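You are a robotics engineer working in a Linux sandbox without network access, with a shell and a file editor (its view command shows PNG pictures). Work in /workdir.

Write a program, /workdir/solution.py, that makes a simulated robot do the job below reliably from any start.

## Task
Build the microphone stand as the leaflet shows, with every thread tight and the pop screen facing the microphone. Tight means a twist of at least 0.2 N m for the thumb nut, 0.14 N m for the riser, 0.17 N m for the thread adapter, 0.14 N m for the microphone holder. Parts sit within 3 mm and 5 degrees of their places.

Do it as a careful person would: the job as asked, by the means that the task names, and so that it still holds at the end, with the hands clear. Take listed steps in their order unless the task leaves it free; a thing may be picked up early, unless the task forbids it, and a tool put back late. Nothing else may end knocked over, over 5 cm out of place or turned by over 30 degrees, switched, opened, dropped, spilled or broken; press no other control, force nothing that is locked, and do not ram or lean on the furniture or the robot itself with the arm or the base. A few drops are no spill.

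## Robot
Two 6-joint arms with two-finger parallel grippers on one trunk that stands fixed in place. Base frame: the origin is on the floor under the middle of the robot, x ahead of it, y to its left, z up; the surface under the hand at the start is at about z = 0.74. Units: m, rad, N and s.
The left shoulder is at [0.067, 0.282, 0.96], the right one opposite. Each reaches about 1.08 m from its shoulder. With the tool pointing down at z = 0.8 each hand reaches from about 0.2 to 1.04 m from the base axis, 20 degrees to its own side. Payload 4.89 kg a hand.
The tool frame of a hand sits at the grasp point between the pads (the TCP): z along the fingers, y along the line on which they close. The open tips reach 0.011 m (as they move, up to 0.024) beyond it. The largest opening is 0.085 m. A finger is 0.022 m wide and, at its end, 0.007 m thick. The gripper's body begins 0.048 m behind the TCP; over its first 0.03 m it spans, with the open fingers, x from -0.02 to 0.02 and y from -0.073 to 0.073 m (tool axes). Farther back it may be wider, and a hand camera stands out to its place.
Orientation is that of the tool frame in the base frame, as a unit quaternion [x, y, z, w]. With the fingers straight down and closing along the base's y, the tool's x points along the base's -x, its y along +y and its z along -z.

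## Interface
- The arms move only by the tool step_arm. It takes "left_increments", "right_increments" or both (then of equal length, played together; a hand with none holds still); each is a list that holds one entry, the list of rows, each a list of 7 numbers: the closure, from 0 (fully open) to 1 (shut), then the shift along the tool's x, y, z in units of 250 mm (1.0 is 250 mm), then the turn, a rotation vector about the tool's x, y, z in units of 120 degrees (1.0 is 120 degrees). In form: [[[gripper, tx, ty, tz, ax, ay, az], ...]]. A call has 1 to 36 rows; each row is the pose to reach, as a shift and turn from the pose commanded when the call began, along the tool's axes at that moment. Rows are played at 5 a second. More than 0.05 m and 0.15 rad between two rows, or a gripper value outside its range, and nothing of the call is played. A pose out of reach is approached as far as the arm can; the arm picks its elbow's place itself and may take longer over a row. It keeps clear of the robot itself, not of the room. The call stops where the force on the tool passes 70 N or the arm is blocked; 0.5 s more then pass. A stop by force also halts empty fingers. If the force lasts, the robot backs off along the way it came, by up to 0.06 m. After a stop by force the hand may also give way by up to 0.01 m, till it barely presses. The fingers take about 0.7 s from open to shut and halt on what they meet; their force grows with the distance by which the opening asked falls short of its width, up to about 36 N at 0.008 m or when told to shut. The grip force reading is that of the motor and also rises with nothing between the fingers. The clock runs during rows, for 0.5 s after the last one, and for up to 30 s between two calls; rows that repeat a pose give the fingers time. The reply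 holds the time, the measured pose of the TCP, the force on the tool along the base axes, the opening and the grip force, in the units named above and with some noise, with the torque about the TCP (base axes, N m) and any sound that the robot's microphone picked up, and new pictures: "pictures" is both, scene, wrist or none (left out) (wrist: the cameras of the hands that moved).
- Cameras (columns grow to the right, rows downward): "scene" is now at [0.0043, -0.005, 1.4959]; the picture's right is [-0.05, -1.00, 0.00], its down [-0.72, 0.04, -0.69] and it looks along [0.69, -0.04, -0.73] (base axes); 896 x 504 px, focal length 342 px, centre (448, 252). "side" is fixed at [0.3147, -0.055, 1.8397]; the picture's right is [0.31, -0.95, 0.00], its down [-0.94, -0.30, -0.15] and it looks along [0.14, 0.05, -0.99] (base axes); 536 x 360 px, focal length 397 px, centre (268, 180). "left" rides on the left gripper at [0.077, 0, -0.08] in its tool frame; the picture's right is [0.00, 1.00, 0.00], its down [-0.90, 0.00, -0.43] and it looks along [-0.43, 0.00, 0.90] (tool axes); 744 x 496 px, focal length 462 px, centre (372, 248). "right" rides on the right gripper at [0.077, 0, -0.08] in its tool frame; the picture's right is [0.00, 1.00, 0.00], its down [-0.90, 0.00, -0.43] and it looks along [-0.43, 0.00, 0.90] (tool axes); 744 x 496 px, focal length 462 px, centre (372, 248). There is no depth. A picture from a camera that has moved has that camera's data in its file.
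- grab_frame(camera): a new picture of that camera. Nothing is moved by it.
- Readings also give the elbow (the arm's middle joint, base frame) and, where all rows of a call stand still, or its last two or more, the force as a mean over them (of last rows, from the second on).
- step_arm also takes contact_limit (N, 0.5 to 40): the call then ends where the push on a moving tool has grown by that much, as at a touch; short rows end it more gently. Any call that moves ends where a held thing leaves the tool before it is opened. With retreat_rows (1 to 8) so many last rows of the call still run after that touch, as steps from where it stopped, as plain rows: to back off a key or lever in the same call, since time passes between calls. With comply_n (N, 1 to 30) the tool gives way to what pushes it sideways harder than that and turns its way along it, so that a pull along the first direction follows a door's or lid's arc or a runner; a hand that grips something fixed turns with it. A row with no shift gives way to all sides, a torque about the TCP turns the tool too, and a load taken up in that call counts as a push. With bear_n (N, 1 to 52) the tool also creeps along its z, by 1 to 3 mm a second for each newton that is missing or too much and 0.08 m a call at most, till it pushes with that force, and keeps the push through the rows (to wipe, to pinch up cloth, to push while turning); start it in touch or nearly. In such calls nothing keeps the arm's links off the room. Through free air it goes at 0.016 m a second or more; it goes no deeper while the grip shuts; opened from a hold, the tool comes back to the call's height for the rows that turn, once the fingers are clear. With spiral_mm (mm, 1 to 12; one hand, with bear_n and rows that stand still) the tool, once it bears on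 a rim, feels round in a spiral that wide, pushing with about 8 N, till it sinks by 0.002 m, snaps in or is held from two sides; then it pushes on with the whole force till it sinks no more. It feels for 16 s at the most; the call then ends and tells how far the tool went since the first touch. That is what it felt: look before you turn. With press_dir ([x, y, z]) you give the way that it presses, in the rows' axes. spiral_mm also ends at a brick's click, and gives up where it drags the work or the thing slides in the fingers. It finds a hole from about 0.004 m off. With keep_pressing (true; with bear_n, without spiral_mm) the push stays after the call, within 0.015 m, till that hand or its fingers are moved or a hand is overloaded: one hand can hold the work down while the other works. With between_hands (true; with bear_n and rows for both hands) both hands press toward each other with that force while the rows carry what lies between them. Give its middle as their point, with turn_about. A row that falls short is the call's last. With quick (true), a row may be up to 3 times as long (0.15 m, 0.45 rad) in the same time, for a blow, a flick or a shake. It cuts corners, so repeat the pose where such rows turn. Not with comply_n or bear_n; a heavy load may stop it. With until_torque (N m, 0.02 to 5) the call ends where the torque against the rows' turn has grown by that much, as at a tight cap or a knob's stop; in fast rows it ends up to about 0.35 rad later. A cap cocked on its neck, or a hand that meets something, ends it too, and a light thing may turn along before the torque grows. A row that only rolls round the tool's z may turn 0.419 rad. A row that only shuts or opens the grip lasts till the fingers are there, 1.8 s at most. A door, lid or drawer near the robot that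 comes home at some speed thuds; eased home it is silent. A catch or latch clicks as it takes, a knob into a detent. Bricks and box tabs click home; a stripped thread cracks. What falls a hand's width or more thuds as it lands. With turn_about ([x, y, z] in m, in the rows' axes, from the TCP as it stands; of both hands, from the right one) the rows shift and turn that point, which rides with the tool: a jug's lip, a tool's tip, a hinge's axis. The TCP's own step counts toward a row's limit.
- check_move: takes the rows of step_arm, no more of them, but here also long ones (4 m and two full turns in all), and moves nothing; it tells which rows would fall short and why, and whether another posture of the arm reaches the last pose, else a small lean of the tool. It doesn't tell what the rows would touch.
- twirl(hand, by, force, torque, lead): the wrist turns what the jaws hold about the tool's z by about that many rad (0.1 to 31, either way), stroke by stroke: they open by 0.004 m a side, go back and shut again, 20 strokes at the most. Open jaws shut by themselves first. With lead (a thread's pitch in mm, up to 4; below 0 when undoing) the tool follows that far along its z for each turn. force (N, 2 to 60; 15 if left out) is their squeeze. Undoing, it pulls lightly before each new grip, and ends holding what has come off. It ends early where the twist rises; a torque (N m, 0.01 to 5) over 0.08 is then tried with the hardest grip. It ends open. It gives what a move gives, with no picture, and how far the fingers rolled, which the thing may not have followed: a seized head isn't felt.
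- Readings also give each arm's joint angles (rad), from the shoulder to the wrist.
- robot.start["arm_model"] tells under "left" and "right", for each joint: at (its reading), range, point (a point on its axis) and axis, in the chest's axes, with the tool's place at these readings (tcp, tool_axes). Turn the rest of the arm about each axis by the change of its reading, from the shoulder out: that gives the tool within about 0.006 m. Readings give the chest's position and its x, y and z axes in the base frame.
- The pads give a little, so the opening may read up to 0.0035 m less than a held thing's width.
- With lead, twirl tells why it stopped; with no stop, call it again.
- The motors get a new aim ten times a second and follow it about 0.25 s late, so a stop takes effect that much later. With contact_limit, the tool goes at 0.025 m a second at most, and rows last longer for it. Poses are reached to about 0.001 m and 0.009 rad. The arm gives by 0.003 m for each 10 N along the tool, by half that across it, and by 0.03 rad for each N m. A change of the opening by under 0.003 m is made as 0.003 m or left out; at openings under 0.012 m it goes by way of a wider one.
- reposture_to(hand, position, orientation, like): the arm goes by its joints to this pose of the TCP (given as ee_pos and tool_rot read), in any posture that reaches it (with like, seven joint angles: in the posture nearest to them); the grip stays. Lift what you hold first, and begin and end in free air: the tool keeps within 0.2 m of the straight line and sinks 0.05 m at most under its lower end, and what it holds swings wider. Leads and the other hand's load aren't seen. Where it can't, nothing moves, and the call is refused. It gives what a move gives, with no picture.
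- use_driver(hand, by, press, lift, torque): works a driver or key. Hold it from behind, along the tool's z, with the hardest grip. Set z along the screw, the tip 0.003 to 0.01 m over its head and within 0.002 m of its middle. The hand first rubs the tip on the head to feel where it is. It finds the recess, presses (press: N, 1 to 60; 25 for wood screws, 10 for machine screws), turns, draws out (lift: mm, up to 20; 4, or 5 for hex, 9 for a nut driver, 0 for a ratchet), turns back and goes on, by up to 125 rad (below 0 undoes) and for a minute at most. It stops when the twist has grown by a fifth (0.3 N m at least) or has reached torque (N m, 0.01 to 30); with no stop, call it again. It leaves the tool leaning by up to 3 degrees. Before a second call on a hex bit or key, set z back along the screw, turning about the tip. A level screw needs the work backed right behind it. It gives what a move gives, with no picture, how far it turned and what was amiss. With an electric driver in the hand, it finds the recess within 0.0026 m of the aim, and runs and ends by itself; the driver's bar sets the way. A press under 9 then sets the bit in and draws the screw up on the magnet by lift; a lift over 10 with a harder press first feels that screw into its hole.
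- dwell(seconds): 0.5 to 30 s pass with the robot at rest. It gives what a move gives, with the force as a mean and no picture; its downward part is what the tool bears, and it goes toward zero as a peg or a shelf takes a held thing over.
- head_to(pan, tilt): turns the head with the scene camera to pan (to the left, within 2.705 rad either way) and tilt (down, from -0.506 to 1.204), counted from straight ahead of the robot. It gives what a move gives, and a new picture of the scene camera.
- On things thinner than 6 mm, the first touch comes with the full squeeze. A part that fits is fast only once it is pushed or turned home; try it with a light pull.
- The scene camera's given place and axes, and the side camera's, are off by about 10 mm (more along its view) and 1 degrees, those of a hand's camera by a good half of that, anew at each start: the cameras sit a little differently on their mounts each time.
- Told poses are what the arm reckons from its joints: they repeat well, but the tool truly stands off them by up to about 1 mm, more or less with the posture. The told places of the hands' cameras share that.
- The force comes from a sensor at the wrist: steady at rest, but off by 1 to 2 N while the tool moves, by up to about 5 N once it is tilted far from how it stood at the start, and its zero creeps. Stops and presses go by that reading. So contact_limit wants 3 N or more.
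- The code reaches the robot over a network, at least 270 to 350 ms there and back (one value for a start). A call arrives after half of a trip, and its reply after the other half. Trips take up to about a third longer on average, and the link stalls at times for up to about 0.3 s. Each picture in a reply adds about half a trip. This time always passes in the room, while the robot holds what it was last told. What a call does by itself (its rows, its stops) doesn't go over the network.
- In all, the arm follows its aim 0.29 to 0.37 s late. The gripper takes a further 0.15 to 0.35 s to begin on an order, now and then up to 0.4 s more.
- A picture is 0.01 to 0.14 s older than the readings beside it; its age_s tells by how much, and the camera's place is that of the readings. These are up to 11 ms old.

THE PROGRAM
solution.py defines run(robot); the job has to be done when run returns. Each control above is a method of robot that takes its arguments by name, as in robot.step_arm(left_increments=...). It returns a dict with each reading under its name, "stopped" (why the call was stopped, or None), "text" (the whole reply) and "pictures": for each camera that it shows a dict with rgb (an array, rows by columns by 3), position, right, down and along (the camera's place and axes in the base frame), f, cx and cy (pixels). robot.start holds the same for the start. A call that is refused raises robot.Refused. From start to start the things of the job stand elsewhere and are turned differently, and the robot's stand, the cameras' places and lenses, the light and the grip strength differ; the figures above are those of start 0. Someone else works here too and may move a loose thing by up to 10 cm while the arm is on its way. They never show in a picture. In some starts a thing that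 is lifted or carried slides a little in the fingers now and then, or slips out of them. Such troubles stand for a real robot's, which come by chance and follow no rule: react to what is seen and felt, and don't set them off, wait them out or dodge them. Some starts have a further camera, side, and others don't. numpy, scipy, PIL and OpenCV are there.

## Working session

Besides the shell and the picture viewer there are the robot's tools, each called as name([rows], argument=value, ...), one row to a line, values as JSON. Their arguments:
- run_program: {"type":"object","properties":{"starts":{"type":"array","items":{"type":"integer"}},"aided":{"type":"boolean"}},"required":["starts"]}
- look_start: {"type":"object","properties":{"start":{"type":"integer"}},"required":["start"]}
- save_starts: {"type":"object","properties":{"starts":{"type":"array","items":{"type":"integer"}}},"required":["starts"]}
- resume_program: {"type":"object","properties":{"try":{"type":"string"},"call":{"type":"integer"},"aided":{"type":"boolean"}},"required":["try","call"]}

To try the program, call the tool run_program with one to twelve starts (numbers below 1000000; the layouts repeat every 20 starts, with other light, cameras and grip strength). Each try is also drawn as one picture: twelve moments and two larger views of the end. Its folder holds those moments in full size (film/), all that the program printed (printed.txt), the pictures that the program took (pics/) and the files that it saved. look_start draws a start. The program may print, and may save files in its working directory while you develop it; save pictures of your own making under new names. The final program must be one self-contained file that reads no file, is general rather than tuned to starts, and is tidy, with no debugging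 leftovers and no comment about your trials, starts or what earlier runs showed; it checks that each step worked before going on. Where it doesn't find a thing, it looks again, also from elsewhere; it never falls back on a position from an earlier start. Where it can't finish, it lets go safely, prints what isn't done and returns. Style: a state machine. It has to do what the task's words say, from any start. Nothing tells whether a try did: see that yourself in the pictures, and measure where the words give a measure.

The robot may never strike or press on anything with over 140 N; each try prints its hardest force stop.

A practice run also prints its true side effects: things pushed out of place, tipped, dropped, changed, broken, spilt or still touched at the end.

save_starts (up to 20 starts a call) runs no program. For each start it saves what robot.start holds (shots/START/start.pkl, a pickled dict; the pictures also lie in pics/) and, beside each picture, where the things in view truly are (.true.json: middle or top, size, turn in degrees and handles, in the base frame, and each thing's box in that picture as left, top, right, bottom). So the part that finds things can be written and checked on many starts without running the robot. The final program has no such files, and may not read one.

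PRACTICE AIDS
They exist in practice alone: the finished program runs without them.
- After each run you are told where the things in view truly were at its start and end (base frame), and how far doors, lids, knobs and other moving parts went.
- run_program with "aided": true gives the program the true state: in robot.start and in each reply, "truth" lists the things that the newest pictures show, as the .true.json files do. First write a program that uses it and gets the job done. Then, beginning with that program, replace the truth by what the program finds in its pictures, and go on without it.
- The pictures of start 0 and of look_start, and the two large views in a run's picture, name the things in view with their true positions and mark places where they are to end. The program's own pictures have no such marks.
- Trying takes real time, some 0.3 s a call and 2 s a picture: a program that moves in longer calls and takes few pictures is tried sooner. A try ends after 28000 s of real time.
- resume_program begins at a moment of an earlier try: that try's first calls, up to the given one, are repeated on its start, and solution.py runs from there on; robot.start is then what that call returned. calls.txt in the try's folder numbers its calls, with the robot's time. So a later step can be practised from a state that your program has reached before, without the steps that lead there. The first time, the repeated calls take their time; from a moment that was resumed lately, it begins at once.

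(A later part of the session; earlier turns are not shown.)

run_program(starts=[21,22,24,25,26,27,28,29,30,32,33,34])

```text
start 21: the program ran to its end; ended at 2069 s after 391 calls; force stops 0; side effects: none; picture: runs/016_start21/film.png
truly, at the start (base frame, m): stand base middle [0.708, -0.035, 0.771], turned -162.0 degrees; three-armed plate middle [0.807, 0.261, 0.766], turned 177.0 degrees; rubber bush middle [0.558, 0.133, 0.755], turned -90.0 degrees; rubber bush middle [0.671, 0.203, 0.755], turned 88.0 degrees; load washer middle [0.558, 0.253, 0.758], turned -90.0 degrees; rubber bush middle [0.63, 0.195, 0.755], turned 51.0 degrees; rubber bush middle [0.702, 0.317, 0.755], turned -122.0 degrees; load washer middle [0.613, 0.254, 0.758], turned -90.0 degrees; rubber bush middle [0.691, 0.388, 0.746], turned -73.0 degrees; rubber bush middle [0.72, 0.134, 0.755], turned -136.0 degrees; load washer middle [0.668, 0.254, 0.758], turned -90.0 degrees; blue collar middle [0.57, -0.28, 0.758], turned -90.0 degrees; grey microphone middle [0.645, -0.28, 0.798], turned -90.0 degrees; blue windscreen middle [0.601, -0.373, 0.771], turned -130.0 degrees; pop screen middle [0.75, -0.25, 0.865], turned -90.0 degrees; thumb nut middle [0.559, 0.174, 0.757], turned -162.0 degrees
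truly, at the end (base frame, m): stand base middle [0.708, -0.034, 0.771], turned -162.0 degrees; three-armed plate middle [0.712, -0.046, 0.786], turned -162.0 degrees; rubber bush middle [0.655, -0.022, 0.784], turned -53.0 degrees; rubber bush middle [0.725, -0.085, 0.784], turned 105.0 degrees; load washer middle [0.655, -0.023, 0.792], turned -100.0 degrees; rubber bush middle [0.743, 0.007, 0.766], turned -99.0 degrees; rubber bush middle [0.655, -0.023, 0.766], turned -134.0 degrees; load washer middle [0.724, -0.085, 0.792], turned 3.0 degrees; rubber bush middle [0.743, 0.007, 0.784], turned 108.0 degrees; rubber bush middle [0.724, -0.085, 0.766], turned 59.0 degrees; load washer middle [0.743, 0.007, 0.792], turned 166.0 degrees; blue collar middle [0.708, -0.034, 0.833], turned -79.0 degrees; grey microphone middle [0.708, -0.034, 0.917], turned -72.0 degrees; blue windscreen middle [0.708, -0.034, 0.959], turned -103.0 degrees; pop screen middle [0.689, 0.023, 0.876], turned -162.0 degrees; thumb nut middle [0.724, -0.085, 0.801], turned -14.0 degrees
mount: the bush has slipped out of the fingers
mount: the nut didn't go onto its place
the stand is built

start 22: the program ran to its end; ended at 1208 s after 236 calls; force stops 0; side effects: none; picture: runs/016_start22/film.png
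truly, at the start (base frame, m): stand base middle [0.635, -0.029, 0.771], turned 97.0 degrees; three-armed plate middle [0.714, 0.206, 0.768], turned -79.0 degrees; rubber bush middle [0.51, 0.135, 0.755], turned -90.0 degrees; rubber bush middle [0.506, 0.368, 0.751], turned 99.0 degrees; load washer middle [0.51, 0.255, 0.758], turned -90.0 degrees; rubber bush middle [0.55, 0.158, 0.755], turned -34.0 degrees; rubber bush middle [0.609, 0.297, 0.755], turned 153.0 degrees; load washer middle [0.565, 0.255, 0.758], turned -90.0 degrees; rubber bush middle [0.62, 0.135, 0.755], turned -90.0 degrees; rubber bush middle [0.554, 0.329, 0.755], turned -56.0 degrees; load washer middle [0.62, 0.255, 0.758], turned -90.0 degrees; blue collar middle [0.527, -0.293, 0.758], turned -88.0 degrees; grey microphone middle [0.602, -0.291, 0.798], turned -88.0 degrees; blue windscreen middle [0.577, -0.375, 0.771], turned -55.0 degrees; pop screen middle [0.706, -0.257, 0.865], turned -88.0 degrees; thumb nut middle [0.58, 0.39, 0.747], turned -36.0 degrees
truly, at the end (base frame, m): stand base middle [0.635, -0.028, 0.771], turned 97.0 degrees; three-armed plate middle [0.643, -0.039, 0.786], turned -143.0 degrees; rubber bush middle [0.581, -0.035, 0.766], turned -71.0 degrees; rubber bush middle [0.667, -0.071, 0.784], turned -124.0 degrees; load washer middle [0.582, -0.035, 0.792], turned -52.0 degrees; rubber bush middle [0.667, -0.072, 0.766], turned 107.0 degrees; rubber bush middle [0.656, 0.021, 0.784], turned -18.0 degrees; load washer middle [0.657, 0.021, 0.792], turned -171.0 degrees; rubber bush middle [0.656, 0.021, 0.766], turned 171.0 degrees; rubber bush middle [0.581, -0.034, 0.784], turned -108.0 degrees; load washer middle [0.667, -0.072, 0.792], turned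 7.0 degrees; blue collar middle [0.527, -0.293, 0.758], turned -88.0 degrees; grey microphone middle [0.602, -0.291, 0.798], turned -88.0 degrees; blue windscreen middle [0.577, -0.375, 0.771], turned -55.0 degrees; pop screen middle [0.706, -0.257, 0.865], turned -88.0 degrees; thumb nut middle [0.656, 0.021, 0.801], turned -150.0 degrees
pick: the bush isn't where it was seen
mount: the base wasn't where it was seen
set_down: there is no clear way for the arm
set_down: there is no clear way for the arm
set_down: there is no clear way for the arm
set_down: there is no clear way for the arm
set_down: there is no clear way for the arm
set_down: there is no clear way for the arm
set_down: there is no clear way for the arm
set_down: there is no clear way for the arm
set_down: there is no clear way for the arm
set_down: there is no clear way for the arm
set_down: there is no clear way for the arm
set_down: there is no clear way for the arm
set_down: there is no clear way for the arm
finish: there is no clear way for the arm
finish: there is no clear way for the arm
not mounted: nut, riser, collar, adapter, holder, microphone, windscreen, pop screen

start 24: the program ran to its end; ended at 2053 s after 401 calls; force stops 0; side effects: none; picture: runs/016_start24/film.png
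truly, at the start (base frame, m): stand base middle [0.645, -0.023, 0.771], turned 105.0 degrees; three-armed plate middle [0.811, 0.2, 0.763], turned -79.0 degrees; rubber bush middle [0.639, 0.339, 0.755], turned -100.0 degrees; rubber bush middle [0.659, 0.388, 0.746], turned 73.0 degrees; load washer middle [0.61, 0.255, 0.758], turned -90.0 degrees; rubber bush middle [0.704, 0.304, 0.755], turned -55.0 degrees; rubber bush middle [0.649, 0.175, 0.755], turned -126.0 degrees; load washer middle [0.665, 0.255, 0.758], turned -90.0 degrees; rubber bush middle [0.72, 0.135, 0.755], turned -90.0 degrees; rubber bush middle [0.72, 0.19, 0.755], turned -90.0 degrees; load washer middle [0.72, 0.255, 0.758], turned -90.0 degrees; blue collar middle [0.628, -0.287, 0.758], turned -92.0 degrees; grey microphone middle [0.597, -0.369, 0.798], turned -122.0 degrees; blue windscreen middle [0.662, -0.362, 0.771], turned 91.0 degrees; pop screen middle [0.809, -0.263, 0.865], turned -92.0 degrees; thumb nut middle [0.6, 0.203, 0.756], turned -99.0 degrees
truly, at the end (base frame, m): stand base middle [0.645, -0.023, 0.771], turned 105.0 degrees; three-armed plate middle [0.655, -0.033, 0.786], turned -135.0 degrees; rubber bush middle [0.593, -0.037, 0.784], turned -174.0 degrees; rubber bush middle [0.683, -0.061, 0.784], turned 130.0 degrees; load washer middle [0.659, 0.028, 0.792], turned 180.0 degrees; rubber bush middle [0.683, -0.062, 0.766], turned 51.0 degrees; rubber bush middle [0.66, 0.029, 0.784], turned 116.0 degrees; load washer middle [0.592, -0.037, 0.792], turned -100.0 degrees; rubber bush middle [0.592, -0.037, 0.766], turned -75.0 degrees; rubber bush middle [0.659, 0.029, 0.766], turned 180.0 degrees; load washer middle [0.683, -0.062, 0.792], turned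 42.0 degrees; blue collar middle [0.645, -0.024, 0.833], turned -65.0 degrees; grey microphone middle [0.645, -0.024, 0.917], turned -92.0 degrees; blue windscreen middle [0.645, -0.024, 0.959], turned 123.0 degrees; pop screen middle [0.786, -0.278, 0.755], turned -96.0 degrees; thumb nut middle [0.593, -0.037, 0.801], turned -88.0 degrees
mount: something is in the way of the pop screen
mount: something is in the way of the pop screen
mount: something is in the way of the pop screen
set_down: the pop screen didn't go into its block
set_down: the pop screen didn't go into its block
set_down: the pop screen didn't go into its block
set_down: the pop screen didn't go into its block
set_down: the pop screen didn't go into its block
set_down: the pop screen didn't go into its block
set_down: the pop screen didn't go into its block
set_down: the pop screen didn't go into its block
set_down: the pop screen didn't go into its block
set_down: the pop screen didn't go into its block
finish: the pop screen didn't go into its block
not mounted: pop screen

start 25: the program ran to its end; ended at 1969 s after 369 calls; force stops 0; side effects: none; picture: runs/016_start25/film.png
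truly, at the start (base frame, m): stand base middle [0.573, -0.004, 0.771], turned -10.0 degrees; three-armed plate middle [0.772, 0.251, 0.769], turned 9.0 degrees; rubber bush middle [0.62, 0.415, 0.75], turned -21.0 degrees; rubber bush middle [0.554, 0.238, 0.755], turned -92.0 degrees; load washer middle [0.557, 0.303, 0.758], turned -92.0 degrees; rubber bush middle [0.607, 0.181, 0.755], turned -92.0 degrees; rubber bush middle [0.609, 0.236, 0.755], turned -92.0 degrees; load washer middle [0.612, 0.301, 0.758], turned -92.0 degrees; rubber bush middle [0.677, 0.209, 0.755], turned 90.0 degrees; rubber bush middle [0.668, 0.255, 0.755], turned 80.0 degrees; load washer middle [0.667, 0.299, 0.758], turned -92.0 degrees; blue collar middle [0.571, -0.234, 0.758], turned -86.0 degrees; grey microphone middle [0.646, -0.23, 0.798], turned -86.0 degrees; blue windscreen middle [0.743, -0.345, 0.768], turned -24.0 degrees; pop screen middle [0.749, -0.193, 0.865], turned -86.0 degrees; thumb nut middle [0.569, 0.439, 0.747], turned -103.0 degrees
truly, at the end (base frame, m): stand base middle [0.573, -0.004, 0.771], turned -10.0 degrees; three-armed plate middle [0.575, 0.009, 0.786], turned -10.0 degrees; rubber bush middle [0.522, -0.023, 0.784], turned 128.0 degrees; rubber bush middle [0.582, 0.049, 0.766], turned -176.0 degrees; load washer middle [0.582, 0.049, 0.792], turned -120.0 degrees; rubber bush middle [0.615, -0.039, 0.766], turned 49.0 degrees; rubber bush middle [0.522, -0.023, 0.766], turned -71.0 degrees; load washer middle [0.614, -0.038, 0.792], turned 123.0 degrees; rubber bush middle [0.614, -0.039, 0.784], turned 140.0 degrees; rubber bush middle [0.582, 0.049, 0.784], turned -79.0 degrees; load washer middle [0.522, -0.023, 0.792], turned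 -42.0 degrees; blue collar middle [0.574, -0.004, 0.833], turned -73.0 degrees; grey microphone middle [0.573, -0.004, 0.917], turned -66.0 degrees; blue windscreen middle [0.573, -0.005, 0.959], turned 76.0 degrees; pop screen middle [0.563, -0.063, 0.876], turned -8.0 degrees; thumb nut middle [0.582, 0.049, 0.801], turned 171.0 degrees
pick: the fingers didn't close on the bush
pick: the bush isn't where it was seen
the stand is built

start 26: the program ran to its end; ended at 1345 s after 253 calls; force stops 0; side effects: none; picture: runs/016_start26/film.png
truly, at the start (base frame, m): stand base middle [0.657, -0.033, 0.771], turned -101.0 degrees; three-armed plate middle [0.798, 0.23, 0.77], turned -90.0 degrees; rubber bush middle [0.734, 0.144, 0.755], turned -19.0 degrees; rubber bush middle [0.61, 0.19, 0.755], turned -90.0 degrees; load washer middle [0.61, 0.255, 0.758], turned -90.0 degrees; rubber bush middle [0.665, 0.135, 0.755], turned -90.0 degrees; rubber bush middle [0.762, 0.33, 0.755], turned 21.0 degrees; load washer middle [0.665, 0.255, 0.758], turned -90.0 degrees; rubber bush middle [0.676, 0.18, 0.755], turned 58.0 degrees; rubber bush middle [0.72, 0.19, 0.755], turned -90.0 degrees; load washer middle [0.72, 0.255, 0.758], turned -90.0 degrees; blue collar middle [0.618, -0.301, 0.758], turned -87.0 degrees; grey microphone middle [0.668, -0.384, 0.798], turned 144.0 degrees; blue windscreen middle [0.778, -0.368, 0.771], turned 144.0 degrees; pop screen middle [0.796, -0.261, 0.865], turned -87.0 degrees; thumb nut middle [0.642, 0.382, 0.747], turned -84.0 degrees
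truly, at the end (base frame, m): stand base middle [0.657, -0.033, 0.771], turned -101.0 degrees; three-armed plate middle [0.67, -0.036, 0.786], turned -101.0 degrees; rubber bush middle [0.64, 0.017, 0.784], turned -68.0 degrees; rubber bush middle [0.621, -0.074, 0.784], turned -70.0 degrees; load washer middle [0.621, -0.074, 0.792], turned -35.0 degrees; rubber bush middle [0.71, -0.044, 0.766], turned 64.0 degrees; rubber bush middle [0.621, -0.074, 0.766], turned 69.0 degrees; load washer middle [0.64, 0.017, 0.792], turned -130.0 degrees; rubber bush middle [0.64, 0.017, 0.766], turned 17.0 degrees; rubber bush middle [0.709, -0.044, 0.784], turned 107.0 degrees; load washer middle [0.709, -0.044, 0.792], turned 148.0 degrees; blue collar middle [0.618, -0.301, 0.758], turned -87.0 degrees; grey microphone middle [0.668, -0.384, 0.798], turned 144.0 degrees; blue windscreen middle [0.778, -0.368, 0.771], turned 144.0 degrees; pop screen middle [0.796, -0.261, 0.865], turned -87.0 degrees; thumb nut middle [0.64, 0.018, 0.801], turned 172.0 degrees
pick: the bush isn't where it was seen
set_down: the right arm refused a move: row 14 steps farther than a row can; nothing moved
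set_down: the right arm refused a move: row 13 steps farther than a row can; nothing moved
set_down: the right arm refused a move: row 12 steps farther than a row can; nothing moved
set_down: the right arm refused a move: row 11 steps farther than a row can; nothing moved
set_down: the right arm refused a move: row 9 steps farther than a row can; nothing moved
set_down: the right arm refused a move: row 9 steps farther than a row can; nothing moved
set_down: the right arm refused a move: row 9 steps farther than a row can; nothing moved
set_down: the right arm refused a move: row 9 steps farther than a row can; nothing moved
set_down: the right arm refused a move: row 9 steps farther than a row can; nothing moved
set_down: the right arm refused a move: row 9 steps farther than a row can; nothing moved
set_down: the right arm refused a move: row 9 steps farther than a row can; nothing moved
set_down: the right arm refused a move: row 9 steps farther than a row can; nothing moved
finish: the right arm refused a move: row 9 steps farther than a row can; nothing moved
not mounted: riser, collar, adapter, holder, microphone, windscreen, pop screen

start 27: the program ran to its end; ended at 1837 s after 315 calls; force stops 0; side effects: none; picture: runs/016_start27/film.png
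truly, at the start (base frame, m): stand base middle [0.572, -0.049, 0.771], turned -19.0 degrees; three-armed plate middle [0.626, 0.203, 0.763], turned -77.0 degrees; rubber bush middle [0.41, 0.135, 0.755], turned -90.0 degrees; rubber bush middle [0.41, 0.19, 0.755], turned -90.0 degrees; load washer middle [0.41, 0.255, 0.758], turned -90.0 degrees; rubber bush middle [0.577, 0.326, 0.755], turned -99.0 degrees; rubber bush middle [0.504, 0.213, 0.755], turned -81.0 degrees; load washer middle [0.465, 0.255, 0.758], turned -90.0 degrees; rubber bush middle [0.52, 0.135, 0.755], turned -90.0 degrees; rubber bush middle [0.448, 0.309, 0.755], turned -145.0 degrees; load washer middle [0.52, 0.255, 0.758], turned -90.0 degrees; blue collar middle [0.411, -0.294, 0.758], turned -91.0 degrees; grey microphone middle [0.539, -0.328, 0.798], turned -32.0 degrees; blue windscreen middle [0.459, -0.385, 0.771], turned -125.0 degrees; pop screen middle [0.591, -0.268, 0.865], turned -91.0 degrees; thumb nut middle [0.41, 0.376, 0.747], turned 153.0 degrees
truly, at the end (base frame, m): stand base middle [0.571, -0.049, 0.771], turned -19.0 degrees; three-armed plate middle [0.58, -0.06, 0.786], turned -139.0 degrees; rubber bush middle [0.607, -0.09, 0.766], turned 55.0 degrees; rubber bush middle [0.589, 0.002, 0.766], turned 176.0 degrees; load washer middle [0.606, -0.09, 0.792], turned 39.0 degrees; rubber bush middle [0.607, -0.09, 0.784], turned 17.0 degrees; rubber bush middle [0.519, -0.059, 0.784], turned -11.0 degrees; load washer middle [0.519, -0.059, 0.792], turned -108.0 degrees; rubber bush middle [0.519, -0.059, 0.766], turned -66.0 degrees; rubber bush middle [0.59, 0.002, 0.784], turned 91.0 degrees; load washer middle [0.589, 0.002, 0.792], turned 158.0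 degrees; blue collar middle [0.571, -0.049, 0.832], turned -68.0 degrees; grey microphone middle [0.572, -0.049, 0.917], turned -6.0 degrees; blue windscreen middle [0.571, -0.049, 0.959], turned -100.0 degrees; pop screen middle [0.552, -0.106, 0.876], turned -19.0 degrees; thumb nut middle [0.589, 0.002, 0.801], turned 27.0 degrees
pick: the windscreen isn't where it was seen
the stand is built

start 28: the program ran to its end; ended at 1332 s after 256 calls; force stops 0; side effects: none; picture: runs/016_start28/film.png
truly, at the start (base frame, m): stand base middle [0.5, 0.01, 0.771], turned 90.0 degrees; three-armed plate middle [0.717, 0.319, 0.76], turned -19.0 degrees; rubber bush middle [0.46, 0.185, 0.755], turned -90.0 degrees; rubber bush middle [0.615, 0.284, 0.755], turned -148.0 degrees; load washer middle [0.46, 0.305, 0.758], turned -90.0 degrees; rubber bush middle [0.561, 0.437, 0.746], turned -141.0 degrees; rubber bush middle [0.515, 0.24, 0.755], turned -90.0 degrees; load washer middle [0.515, 0.305, 0.758], turned -90.0 degrees; rubber bush middle [0.57, 0.185, 0.755], turned -90.0 degrees; rubber bush middle [0.57, 0.24, 0.755], turned -90.0 degrees; load washer middle [0.57, 0.305, 0.758], turned -90.0 degrees; blue collar middle [0.476, -0.232, 0.758], turned -87.0 degrees; grey microphone middle [0.521, -0.298, 0.798], turned -115.0 degrees; blue windscreen middle [0.591, -0.327, 0.771], turned 28.0 degrees; pop screen middle [0.654, -0.194, 0.865], turned -87.0 degrees; thumb nut middle [0.46, 0.37, 0.756], turned -90.0 degrees
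truly, at the end (base frame, m): stand base middle [0.5, 0.011, 0.771], turned 90.0 degrees; three-armed plate middle [0.507, 0.023, 0.786], turned -30.0 degrees; rubber bush middle [0.527, -0.036, 0.766], turned 48.0 degrees; rubber bush middle [0.446, 0.011, 0.766], turned -161.0 degrees; load washer middle [0.526, 0.057, 0.792], turned 146.0 degrees; rubber bush middle [0.446, 0.011, 0.784], turned 158.0 degrees; rubber bush middle [0.527, -0.036, 0.784], turned -20.0 degrees; load washer middle [0.526, -0.036, 0.792], turned 3.0 degrees; rubber bush middle [0.527, 0.057, 0.766], turned 166.0 degrees; rubber bush middle [0.527, 0.058, 0.784], turned 166.0 degrees; load washer middle [0.446, 0.011, 0.792], turned -119.0 degrees; blue collar middle [0.476, -0.232, 0.758], turned -87.0 degrees; grey microphone middle [0.521, -0.298, 0.798], turned -115.0 degrees; blue windscreen middle [0.591, -0.327, 0.771], turned 28.0 degrees; pop screen middle [0.654, -0.194, 0.865], turned -87.0 degrees; thumb nut middle [0.527, 0.057, 0.801], turned -136.0 degrees
set_down: the right arm refused a move: row 13 steps farther than a row can; nothing moved
set_down: the right arm refused a move: row 13 steps farther than a row can; nothing moved
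set_down: the right arm refused a move: row 12 steps farther than a row can; nothing moved
set_down: the right arm refused a move: row 11 steps farther than a row can; nothing moved
set_down: the right arm refused a move: row 9 steps farther than a row can; nothing moved
set_down: the right arm refused a move: row 9 steps farther than a row can; nothing moved
set_down: the right arm refused a move: row 9 steps farther than a row can; nothing moved
set_down: the right arm refused a move: row 9 steps farther than a row can; nothing moved
set_down: the right arm refused a move: row 9 steps farther than a row can; nothing moved
set_down: the right arm refused a move: row 9 steps farther than a row can; nothing moved
set_down: the right arm refused a move: row 9 steps farther than a row can; nothing moved
set_down: the right arm refused a move: row 9 steps farther than a row can; nothing moved
finish: the right arm refused a move: row 9 steps farther than a row can; nothing moved
not mounted: riser, collar, adapter, holder, microphone, windscreen, pop screen

start 29: the program ran to its end; ended at 2892 s after 596 calls; force stops 0; side effects: none; picture: runs/016_start29/film.png
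truly, at the start (base frame, m): stand base middle [0.721, -0.031, 0.771], turned 17.0 degrees; three-armed plate middle [0.898, 0.23, 0.77], turned -90.0 degrees; rubber bush middle [0.874, 0.386, 0.746], turned -169.0 degrees; rubber bush middle [0.75, 0.152, 0.755], turned -25.0 degrees; load washer middle [0.71, 0.255, 0.758], turned -90.0 degrees; rubber bush middle [0.877, 0.324, 0.755], turned 89.0 degrees; rubber bush middle [0.753, 0.202, 0.755], turned -56.0 degrees; load washer middle [0.765, 0.255, 0.758], turned -90.0 degrees; rubber bush middle [0.863, 0.134, 0.755], turned 126.0 degrees; rubber bush middle [0.815, 0.211, 0.755], turned 88.0 degrees; load washer middle [0.82, 0.255, 0.758], turned -90.0 degrees; blue collar middle [0.72, -0.28, 0.758], turned -90.0 degrees; grey microphone middle [0.795, -0.28, 0.798], turned -90.0 degrees; blue windscreen middle [0.912, -0.349, 0.771], turned -81.0 degrees; pop screen middle [0.9, -0.25, 0.865], turned -90.0 degrees; thumb nut middle [0.8, 0.383, 0.747], turned 144.0 degrees
truly, at the end (base frame, m): stand base middle [0.72, -0.031, 0.771], turned 17.0 degrees; three-armed plate middle [0.733, -0.035, 0.786], turned -103.0 degrees; rubber bush middle [0.705, 0.021, 0.784], turned 56.0 degrees; rubber bush middle [0.683, -0.07, 0.766], turned 37.0 degrees; load washer middle [0.705, 0.02, 0.792], turned -146.0 degrees; rubber bush middle [0.683, -0.07, 0.784], turned 78.0 degrees; rubber bush middle [0.773, -0.044, 0.784], turned 172.0 degrees; load washer middle [0.684, -0.07, 0.792], turned -36.0 degrees; rubber bush middle [0.773, -0.044, 0.766], turned -26.0 degrees; rubber bush middle [0.705, 0.02, 0.766], turned 73.0 degrees; load washer middle [0.772, -0.044, 0.792], turned 136.0 degrees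; blue collar middle [0.72, -0.031, 0.833], turned -77.0 degrees; grey microphone middle [0.72, -0.032, 0.917], turned -74.0 degrees; blue windscreen middle [0.72, -0.032, 0.959], turned -49.0 degrees; pop screen middle [0.737, -0.088, 0.876], turned -163.0 degrees; thumb nut middle [0.705, 0.021, 0.801], turned 38.0 degrees
mount: the bush has slipped out of the fingers
pick: the fingers didn't close on the bush
pick: the bush has slipped out of the fingers
the stand is built

start 30: the program ran to its end; ended at 899 s after 134 calls; force stops 0; side effects: none; picture: runs/016_start30/film.png
truly, at the start (base frame, m): stand base middle [0.561, -0.035, 0.771], turned 125.0 degrees; three-armed plate middle [0.699, 0.23, 0.77], turned -90.0 degrees; rubber bush middle [0.503, 0.155, 0.755], turned -171.0 degrees; rubber bush middle [0.582, 0.195, 0.755], turned -102.0 degrees; load washer middle [0.51, 0.255, 0.758], turned -90.0 degrees; rubber bush middle [0.565, 0.135, 0.755], turned -90.0 degrees; rubber bush middle [0.673, 0.14, 0.755], turned -163.0 degrees; load washer middle [0.565, 0.255, 0.758], turned -90.0 degrees; rubber bush middle [0.62, 0.135, 0.755], turned -90.0 degrees; rubber bush middle [0.551, 0.325, 0.755], turned -178.0 degrees; load washer middle [0.62, 0.255, 0.758], turned -90.0 degrees; blue collar middle [0.512, -0.306, 0.758], turned -86.0 degrees; grey microphone middle [0.67, -0.363, 0.798], turned 101.0 degrees; blue windscreen middle [0.59, -0.395, 0.771], turned 39.0 degrees; pop screen middle [0.69, -0.263, 0.865], turned -86.0 degrees; thumb nut middle [0.554, 0.372, 0.749], turned 72.0 degrees
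truly, at the end (base frame, m): stand base middle [0.561, -0.035, 0.771], turned 124.0 degrees; three-armed plate middle [0.573, -0.041, 0.786], turned -115.0 degrees; rubber bush middle [0.609, -0.058, 0.766], turned 70.0 degrees; rubber bush middle [0.516, -0.066, 0.766], turned -128.0 degrees; load washer middle [0.51, 0.255, 0.758], turned -90.0 degrees; rubber bush middle [0.565, 0.135, 0.755], turned -90.0 degrees; rubber bush middle [0.673, 0.14, 0.755], turned -163.0 degrees; load washer middle [0.565, 0.255, 0.758], turned -90.0 degrees; rubber bush middle [0.62, 0.135, 0.755], turned -90.0 degrees; rubber bush middle [0.557, 0.018, 0.766], turned 100.0 degrees; load washer middle [0.62, 0.255, 0.758], turned -90.0 degrees; blue collar middle [0.512, -0.306, 0.758], turned -86.0 degrees; grey microphone middle [0.67, -0.363, 0.798], turned 101.0 degrees; blue windscreen middle [0.59, -0.395, 0.771], turned 39.0 degrees; pop screen middle [0.69, -0.263, 0.865], turned -86.0 degrees; thumb nut middle [0.554, 0.372, 0.749], turned 72.0 degrees
choose: there is no clear way to grip a bush
choose: there is no clear way to grip a bush
choose: there is no clear way to grip a bush
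choose: there is no clear way to grip a bush
choose: there is no clear way to grip a bush
choose: there is no clear way to grip a bush
choose: there is no clear way to grip a bush
choose: there is no clear way to grip a bush
choose: there is no clear way to grip a bush
choose: there is no clear way to grip a bush
choose: there is no clear way to grip a bush
choose: there is no clear way to grip a bush
choose: there is no clear way to grip a bush
choose: there is no clear way to grip a bush
not mounted: bush, bush, bush, washer, washer, washer, nut, nut, nut, riser, collar, adapter, holder, microphone, windscreen, pop screen

start 32: the program ran to its end; ended at 2090 s after 382 calls; force stops 0; side effects: none; picture: runs/016_start32/film.png
truly, at the start (base frame, m): stand base middle [0.562, -0.033, 0.771], turned 115.0 degrees; three-armed plate middle [0.644, 0.162, 0.763], turned 112.0 degrees; rubber bush middle [0.472, 0.199, 0.755], turned -119.0 degrees; rubber bush middle [0.595, 0.384, 0.746], turned 1.0 degrees; load washer middle [0.46, 0.255, 0.758], turned -90.0 degrees; rubber bush middle [0.637, 0.383, 0.746], turned -115.0 degrees; rubber bush middle [0.49, 0.324, 0.755], turned 75.0 degrees; load washer middle [0.515, 0.255, 0.758], turned -90.0 degrees; rubber bush middle [0.453, 0.291, 0.755], turned -174.0 degrees; rubber bush middle [0.508, 0.149, 0.755], turned 88.0 degrees; load washer middle [0.57, 0.255, 0.758], turned -90.0 degrees; blue collar middle [0.478, -0.28, 0.758], turned -90.0 degrees; grey microphone middle [0.538, -0.336, 0.798], turned 146.0 degrees; blue windscreen middle [0.614, -0.381, 0.771], turned 149.0 degrees; pop screen middle [0.658, -0.251, 0.865], turned -90.0 degrees; thumb nut middle [0.468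, 0.388, 0.747], turned 69.0 degrees
truly, at the end (base frame, m): stand base middle [0.561, -0.033, 0.771], turned 115.0 degrees; three-armed plate middle [0.549, -0.039, 0.786], turned 115.0 degrees; rubber bush middle [0.606, -0.064, 0.766], turned 19.0 degrees; rubber bush middle [0.606, -0.064, 0.784], turned 42.0 degrees; load washer middle [0.566, 0.021, 0.792], turned -158.0 degrees; rubber bush middle [0.512, -0.056, 0.784], turned -29.0 degrees; rubber bush middle [0.566, 0.021, 0.766], turned -19.0 degrees; load washer middle [0.605, -0.064, 0.792], turned 22.0 degrees; rubber bush middle [0.566, 0.021, 0.784], turned 13.0 degrees; rubber bush middle [0.513, -0.057, 0.766], turned 159.0 degrees; load washer middle [0.512, -0.056, 0.792], turned -111.0 degrees; blue collar middle [0.562, -0.034, 0.833], turned -69.0 degrees; grey microphone middle [0.562, -0.034, 0.917], turned -174.0 degrees; blue windscreen middle [0.561, -0.034, 0.959], turned -171.0 degrees; pop screen middle [0.616, -0.008, 0.876], turned -65.0 degrees; thumb nut middle [0.512, -0.056, 0.801], turned 124.0 degrees
mount: the bush has slipped out of the fingers
pick: the bush isn't where it was seen
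verify: the bush isn't on its place
pick: the nut has slipped out of the fingers
the stand is built

start 33: the program ran to its end; ended at 1913 s after 330 calls; force stops 0; side effects: none; picture: runs/016_start33/film.png
truly, at the start (base frame, m): stand base middle [0.711, 0.016, 0.771], turned 98.0 degrees; three-armed plate middle [0.748, 0.28, 0.77], turned -90.0 degrees; rubber bush middle [0.711, 0.37, 0.755], turned 177.0 degrees; rubber bush middle [0.654, 0.432, 0.746], turned 73.0 degrees; load washer middle [0.56, 0.305, 0.758], turned -90.0 degrees; rubber bush middle [0.561, 0.185, 0.755], turned -18.0 degrees; rubber bush middle [0.696, 0.44, 0.746], turned 178.0 degrees; load washer middle [0.615, 0.305, 0.758], turned -90.0 degrees; rubber bush middle [0.723, 0.18, 0.755], turned 166.0 degrees; rubber bush middle [0.67, 0.24, 0.755], turned -90.0 degrees; load washer middle [0.67, 0.305, 0.758], turned -90.0 degrees; blue collar middle [0.574, -0.245, 0.758], turned -91.0 degrees; grey microphone middle [0.641, -0.294, 0.798], turned 161.0 degrees; blue windscreen middle [0.73, -0.323, 0.771], turned 64.0 degrees; pop screen middle [0.754, -0.218, 0.865], turned -91.0 degrees; thumb nut middle [0.61, 0.423, 0.749], turned 25.0 degrees
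truly, at the end (base frame, m): stand base middle [0.711, 0.016, 0.771], turned 98.0 degrees; three-armed plate middle [0.72, 0.006, 0.786], turned -142.0 degrees; rubber bush middle [0.731, 0.066, 0.784], turned 50.0 degrees; rubber bush middle [0.744, -0.027, 0.784], turned 124.0 degrees; load washer middle [0.731, 0.066, 0.792], turned 156.0 degrees; rubber bush middle [0.73, 0.066, 0.766], turned -115.0 degrees; rubber bush middle [0.658, 0.008, 0.784], turned -173.0 degrees; load washer middle [0.744, -0.026, 0.792], turned -35.0 degrees; rubber bush middle [0.744, -0.026, 0.766], turned -65.0 degrees; rubber bush middle [0.658, 0.008, 0.766], turned -82.0 degrees; load washer middle [0.658, 0.009, 0.792], turned -110.0 degrees; blue collar middle [0.712, 0.016, 0.833], turned -74.0 degrees; grey microphone middle [0.712, 0.016, 0.917], turned -175.0 degrees; blue windscreen middle [0.711, 0.016, 0.959], turned 87.0 degrees; pop screen middle [0.77, 0.025, 0.876], turned -81.0 degrees; thumb nut middle [0.744, -0.026, 0.801], turned 16.0 degrees
pick: the nut isn't where it was seen
the stand is built

start 34: the program ran to its end; ended at 1465 s after 324 calls; force stops 0; side effects: none; picture: runs/016_start34/film.png
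truly, at the start (base frame, m): stand base middle [0.522, -0.035, 0.771], turned -83.0 degrees; three-armed plate middle [0.621, 0.223, 0.771], turned -14.0 degrees; rubber bush middle [0.417, 0.387, 0.746], turned -36.0 degrees; rubber bush middle [0.425, 0.131, 0.755], turned 136.0 degrees; load washer middle [0.41, 0.255, 0.758], turned -90.0 degrees; rubber bush middle [0.465, 0.135, 0.755], turned -90.0 degrees; rubber bush middle [0.465, 0.19, 0.755], turned -90.0 degrees; load washer middle [0.465, 0.255, 0.758], turned -90.0 degrees; rubber bush middle [0.417, 0.336, 0.755], turned 91.0 degrees; rubber bush middle [0.52, 0.19, 0.755], turned -90.0 degrees; load washer middle [0.52, 0.255, 0.758], turned -90.0 degrees; blue collar middle [0.42, -0.28, 0.758], turned -90.0 degrees; grey microphone middle [0.499, -0.316, 0.798], turned 164.0 degrees; blue windscreen middle [0.579, -0.365, 0.771], turned -120.0 degrees; pop screen middle [0.6, -0.25, 0.865], turned -90.0 degrees; thumb nut middle [0.417, 0.297, 0.756], turned -176.0 degrees
truly, at the end (base frame, m): stand base middle [0.522, -0.035, 0.771], turned -83.0 degrees; three-armed plate middle [0.536, -0.034, 0.786], turned -83.0 degrees; rubber bush middle [0.49, 0.008, 0.784], turned -29.0 degrees; rubber bush middle [0.502, -0.085, 0.784], turned -146.0 degrees; load washer middle [0.49, 0.007, 0.792], turned -174.0 degrees; rubber bush middle [0.501, -0.085, 0.766], turned -8.0 degrees; rubber bush middle [0.49, 0.007, 0.766], turned -127.0 degrees; load washer middle [0.502, -0.085, 0.792], turned -56.0 degrees; rubber bush middle [0.576, -0.029, 0.784], turned -141.0 degrees; rubber bush middle [0.576, -0.029, 0.766], turned 114.0 degrees; load washer middle [0.576, -0.029, 0.792], turned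 93.0 degrees; blue collar middle [0.42, -0.28, 0.758], turned -90.0 degrees; grey microphone middle [0.499, -0.316, 0.798], turned 164.0 degrees; blue windscreen middle [0.579, -0.365, 0.771], turned -120.0 degrees; pop screen middle [0.6, -0.25, 0.865], turned -90.0 degrees; thumb nut middle [0.576, -0.029, 0.801], turned -25.0 degrees
set_down: the nut has slipped out of the fingers
pick: the nut isn't where it was seen
pick: the nut has slipped out of the fingers
not mounted: nut, riser, collar, adapter, holder, microphone, windscreen, pop screen
```

```bash
cd /workdir; for s in 26 28; do echo "== $s"; grep -B14 -m1 'refused' runs/016_start$s/log.txt | cut -c1-190; done; echo == 22; grep -B12 -A8 -m1 "base wasn't" runs/016_start22/log.txt | cut -c1-190
```

```text
== 26
   grip 14.6 22.0 25.0 [0.3 0.3 0.2] [0.3 0.3 0.3]
   feel False [-0.1  0.4  0.2] [-0.1 -0.6 -0.5] gap 22
#196 t1185 SET_DOWN r 13:riser 
   load [-0.2  0.2  0.1] tilt [ 0.  -0.   0.3] m 0.79  at [20.4  0.2 28.1] 
   feel False [ 0.5 -0.3  0.5] [-1.2 -0.6  0.1] gap 22
   feel True [ 0.2 -0.4  2.1] [ 0.5 -0.5  0.7] gap 22
#201 t1202 SEARCH r 13:riser 
   survey 0.65,-0.50 3 new ris:90@0.649,-0.501/87 | gone ris:90@0.650,-0.499/90 | missing {}
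#206 t1223 PICK r 13:riser try 2
   plan ris:90@0.649,-0.501/87 cost 0.6 lean 50 roll 0.0 open 37 tip 13.1 -> 0.65,-0.50 tilt 0
   loose True [-0.   0.2 -0.6] 0.53 m 0.71 of 0.87 tone 0.79
   grip 14.6 21.6 25.0 [ 0.5 -0.7  0.2] [-1.3 -1.   1.9]
   feel False [-0.1 -0.3 -0.2] [-0.5  0.5 -0.3] gap 22
#212 t1245 SET_DOWN r 13:riser try 2
!! #212 TROUBLE in set_down: the right arm refused a move: row 14 steps farther than a row can; nothing moved
== 28
   grip 14.6 22.1 29.7 [-0.1 -0.3  0.3] [ 0.1 -0.4  0.8]
   feel False [-0.1 -0.2 -0.1] [ 0.  -0.5  0.1] gap 22
#199 t1178 SET_DOWN r 13:riser 
   load [-0.3  0.  -0. ] tilt [0.  0.  0.2] m 0.67  at [23.3  0.   6.9] 
   feel False [0.3 0.3 0.5] [ 0.5 -0.2  0.2] gap 22
   feel True [-0.1  0.2  2.8] [0.5 0.6 0.8] gap 22
#204 t1193 SEARCH r 13:riser 
   survey 0.63,-0.44 3 new ris:89@0.632,-0.438/86 | gone ris:90@0.633,-0.436/90 | missing {}
#209 t1214 PICK r 13:riser try 2
   plan ris:89@0.632,-0.438/86 cost 0.6 lean 49 roll -0.1 open 37 tip 13.1 -> 0.63,-0.44 tilt 0
   loose True [-0.   0.1 -0.6] 0.42 m 0.73 of 0.86 tone 0.78
   grip 14.6 21.6 26.1 [-0.1  0.   0.4] [-2.   2.6  3.3]
   feel False [0.  0.2 0.1] [-2.4  2.8  2.3] gap 22
#215 t1235 SET_DOWN r 13:riser try 2
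!! #215 TROUBLE in set_down: the right arm refused a move: row 13 steps farther than a row can; nothing moved
== 22
   feel False [0.3 0.1 0.1] [ 0.2  0.6 -0.5] gap 20
   feel True [-0.1 -0.1  3.3] [ 0.9  0.8 -0.5] gap 20
#108 t456 SEARCH l 6:bush 
   base True  [-5.   0.6 -0.5] 0.02 m 0.87
   survey 0.71,0.31 3 new bus:S0@0.709,0.303/74 was:S0@0.509,0.256/71 nut:88@0.638,0.374/79 | gone was:S0@0.511,0.255/76 nut:91@0.638,0.372/76 bus:S0@0.707,0.307/90 | missing {}
#114 t480 PICK l 6:bush try 2
   plan bus:S0@0.709,0.303/74 cost 0.3 lean 0 roll 0.0 open 31 tip 3.0 
   loose True [-0.3  0.7 -0. ] 0.0 m 0.86 of 0.74 tone 0.98
   feel False [ 0.3 -0.7 -0.9] [ 0.4  0.2 -0.1] gap 20
#120 t507 MOUNT l 6:bush try 2
   base False  [0. 0. 0.] 0.0 m 0.18
   base True search [ 4.2 -0.5 -0.1] -0.01 m 0.74
!! #124 TROUBLE in mount: the base wasn't where it was seen
#124 t527 RECOVER l 6:bush try 3
   feel False [ 0.1 -0.2  0. ] [ 0.6 -0.4 -0.4] gap 20
   grip 18.5 19.9 8.4 [ 0.1 -0.2  0. ] [ 0.4 -0.5 -0.4]
#126 t533 MOUNT l 6:bush try 3
   base True  [0.4 1.1 0.6] 0.13 m 0.84
   load [0.  0.1 0.1] tilt [ 0.  0. -0.] m 0.62  at [ 0.5  0.1 26.9] 
   base True  [0.1 0.2 0.1] 0.05 m 0.85
   load [-0.1 -0.1  0.1] tilt [ 0.  0. -0.] m 0.63  at [ 0.4  0.  27. ] 
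```

```bash
cd /workdir && echo == 24; grep -B14 -A16 -m1 "in the way" runs/016_start24/log.txt | cut -c1-190; echo == 30; grep -B8 -A5 -m1 "no clear way" runs/016_start30/log.txt | cut -c1-290; echo == 34; grep -A200 -m1 "nut isn't where" runs/016_start34/log.txt | grep -E 'survey|plan|!!|grip|note|loose' | cut -c1-190
```

```text
== 24
   seated [ 0.1 -0.1  0.7] m 0.91 tone 0.91 col [ 0.  -0.3]
#261 t1572 PICK r 19:pop screen 
   plan pop:0@0.810,-0.263/81 cost 0.4 lean 0 roll -1.5 open 20 tip 210.0 
   loose True [ 0.5 -0.7  0.1] 0.13 m 0.82 of 0.81 tone 0.86
   grip -1.5 6.0 33.7 [-0.3 -0.3  0.8] [-0.8  0.1 -0.8]
   feel False [-0.3 -0.1  0.4] [-0.6 -0.4 -1.1] gap 6
#267 t1589 MOUNT r 19:pop screen 
   base True  [ 0.3 -0.1 -0.2] -0.04 m 0.85
   load [-0.4 -0.3  0. ] tilt [ 0.2 -0.8  0.7] m 0.58  at [ -0.6  -0.3 235.3] 
   base True  [ 0.2  0.1 -0.1] 0.02 m 0.87
   load [ 2.7  0.3 -0. ] tilt [-0.  0.  0.] m 0.62  at [  2.1   0.  235.3] 
   base True  [-0.5  0.  -0. ] -0.04 m 0.86
   load [2.4 1.5 0. ] tilt [-0.5  0.7  0.5] m 0.7  at [  4.5   1.6 235.3] 
   feel True [-0.4  0.7  6.9] [-1.  -0.8  0.6] gap 6
!! #271 TROUBLE in mount: something is in the way of the pop screen
#271 t1599 RECOVER r 19:pop screen try 2
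   feel False [ 0.3  0.6 -0.4] [-0.1  0.  -1.7] gap 6
   grip -1.5 6.0 33.2 [ 0.3  0.6 -0.5] [-0.2 -0.6 -1.6]
#273 t1604 MOUNT r 19:pop screen try 2
   base True  [ 0.5  0.1 -0.1] 0.07 m 0.87
   load [ 1.3  0.5 -0. ] tilt [-0. -0.  0.] m 0.59  at [  5.8   2.  235.3] 
   feel True [-0.6  1.6  7. ] [-0.9 -0.3  0.2] gap 6
!! #275 TROUBLE in mount: something is in the way of the pop screen
#275 t1608 RECOVER r 19:pop screen try 3
   feel False [-0.1  0.2 -0. ] [-0.4 -0.2 -1.5] gap 6
   grip -1.5 6.0 33.8 [-0.1  0.2 -0. ] [-0.2 -0.4 -2. ]
#277 t1613 MOUNT r 19:pop screen try 3
   base True  [-0.1  0.   0.1] 0.06 m 0.88
   load [ 0.1 -0.1 -0. ] tilt [-0.  -0.  -0.3] m 0.65  at [  5.9   1.9 235.3] 
   feel True [ 0.8 -2.3  6.8] [-0.4  0.6  0.3] gap 6
!! #279 TROUBLE in mount: something is in the way of the pop screen
== 30
#68 t304 MOUNT l 3:plate 
   base True  [ 0.7  0.3 -0.3] 0.27 m 0.85
   load [ 0.8  0.2 -0.1] tilt [ 0.   0.  -1.1] m 0.82  at [ 1.2  0.2 32.3] 
   feel False [-0.3 -0.4 -0.2] [-0.1 -0.9 -0.6] gap 26
   feel False [-0.2 -0.3  0.4] [ 0.  -1.2 -0.2] gap 26
#72 t317 VERIFY l 3:plate 
   base True  [-0.   0.  -0.4] -0.14 m 0.89
   seated [-0.5 -0.2 -0.2] m 0.91 tone 0.99 col [0. 0.]
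!! #73 TROUBLE in choose: there is no clear way to grip a bush
#73 t319 RECOVER l 4:bush 
#74 t344 SEARCH l 4:bush 
   base True  [ 1.3 -0.3 -0.1] -0.04 m 0.83
   survey 0.67,0.14 3 new  | gone  | missing {}
!! #79 TROUBLE in choose: there is no clear way to grip a bush
== 34
!! #212 TROUBLE in pick: the nut isn't where it was seen
   survey 0.60,0.31 3 new nut:5@0.583,0.234/87 | gone  | missing {}
   plan nut:5@0.583,0.234/87 cost 0.4 lean 5 roll -0.5 open 41 tip 6.5 -> 0.60,0.15 tilt 0
   loose True [-0.9  0.1 -0.4] 1.56 m 0.74 of 0.87 tone 0.96
   grip 19.0 26.6 37.1 [ 0.2 -0.5  0.7] [ 0.3 -0.7  1.8]
   survey 0.60,0.15 3 new nut:5@0.603,0.154/83 | gone nut:S0@0.603,0.154/90 | missing {}
   plan nut:5@0.603,0.154/83 cost 0.4 lean 5 roll 0.8 open 41 tip 6.5 -> 0.60,0.15 tilt 0
   loose True [-0.7 -0.  -0.2] 2.06 m 0.81 of 0.83 tone 0.93
   grip 19.0 26.3 36.8 [ 0.8 -0.   0.2] [-0.6 -0.6 -1.1]
   survey 0.60,0.15 3 new nut:4@0.602,0.154/85 | gone nut:S0@0.603,0.154/90 | missing {}
   plan nut:4@0.602,0.154/85 cost 0.4 lean 4 roll 0.5 open 41 tip 6.5 -> 0.60,0.15 tilt 0
   loose True [-0.5 -0.  -0.1] 1.1 m 0.79 of 0.85 tone 0.95
   grip 19.0 26.3 37.0 [-0. -0. -0.] [ 0.4 -1.  -1.5]
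   survey 0.60,0.15 3 new nut:3@0.602,0.153/83 | gone nut:S0@0.602,0.154/90 | missing {}
   plan nut:3@0.602,0.153/83 cost 0.4 lean 3 roll 0.5 open 41 tip 6.5 -> 0.60,0.15 tilt 0
   loose True [-0.7  0.4 -0.2] 0.43 m 0.76 of 0.83 tone 0.94
   grip 19.0 26.6 37.6 [-0.3  0.6 -0.4] [ 0.2 -1.2 -0.6]
   note #273 stopped in row 10 (left hand): the held thing left the tool; the commanded pose is now the measured one
!! #273 TROUBLE in pick: the nut has slipped out of the fingers
   survey 0.60,0.15 3 new nut:5@0.603,0.156/83 | gone nut:3@0.602,0.154/90 | missing {}
   plan nut:5@0.603,0.156/83 cost 0.9 lean 5 roll 1.2 open 41 tip 9.0 -> 0.60,0.16 tilt 0
   loose True [-0.8  0.3 -0.1] 1.96 m 0.81 of 0.83 tone 0.94
   grip 19.0 25.6 36.8 [-0.   0.1  0.3] [ 0.  -0.3 -0.6]
   survey 0.60,0.16 3 new nut:3@0.603,0.156/84 | gone nut:S0@0.603,0.156/90 | missing {}
   plan nut:3@0.603,0.156/84 cost 0.5 lean 3 roll -0.2 open 41 tip 6.5 -> 0.60,0.16 tilt 0
   loose True [-0.3  0.2 -0.4] 1.44 m 0.76 of 0.84 tone 0.95
   grip 19.0 26.6 37.1 [-0.3 -0.1 -0.4] [-0.1 -0.7 -0.9]
   survey 0.60,0.16 3 new nut:4@0.605,0.155/84 | gone nut:S0@0.603,0.156/90 | missing {}
   plan nut:4@0.605,0.155/84 cost 0.9 lean 4 roll -0.2 open 41 tip 9.0 -> 0.60,0.16 tilt 0
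   loose True [-0.6  0.3 -0.3] 1.82 m 0.77 of 0.84 tone 0.93
   grip 19.0 25.6 36.6 [-0.3  0.1  0.3] [ 0.4 -0.5 -1.2]
```

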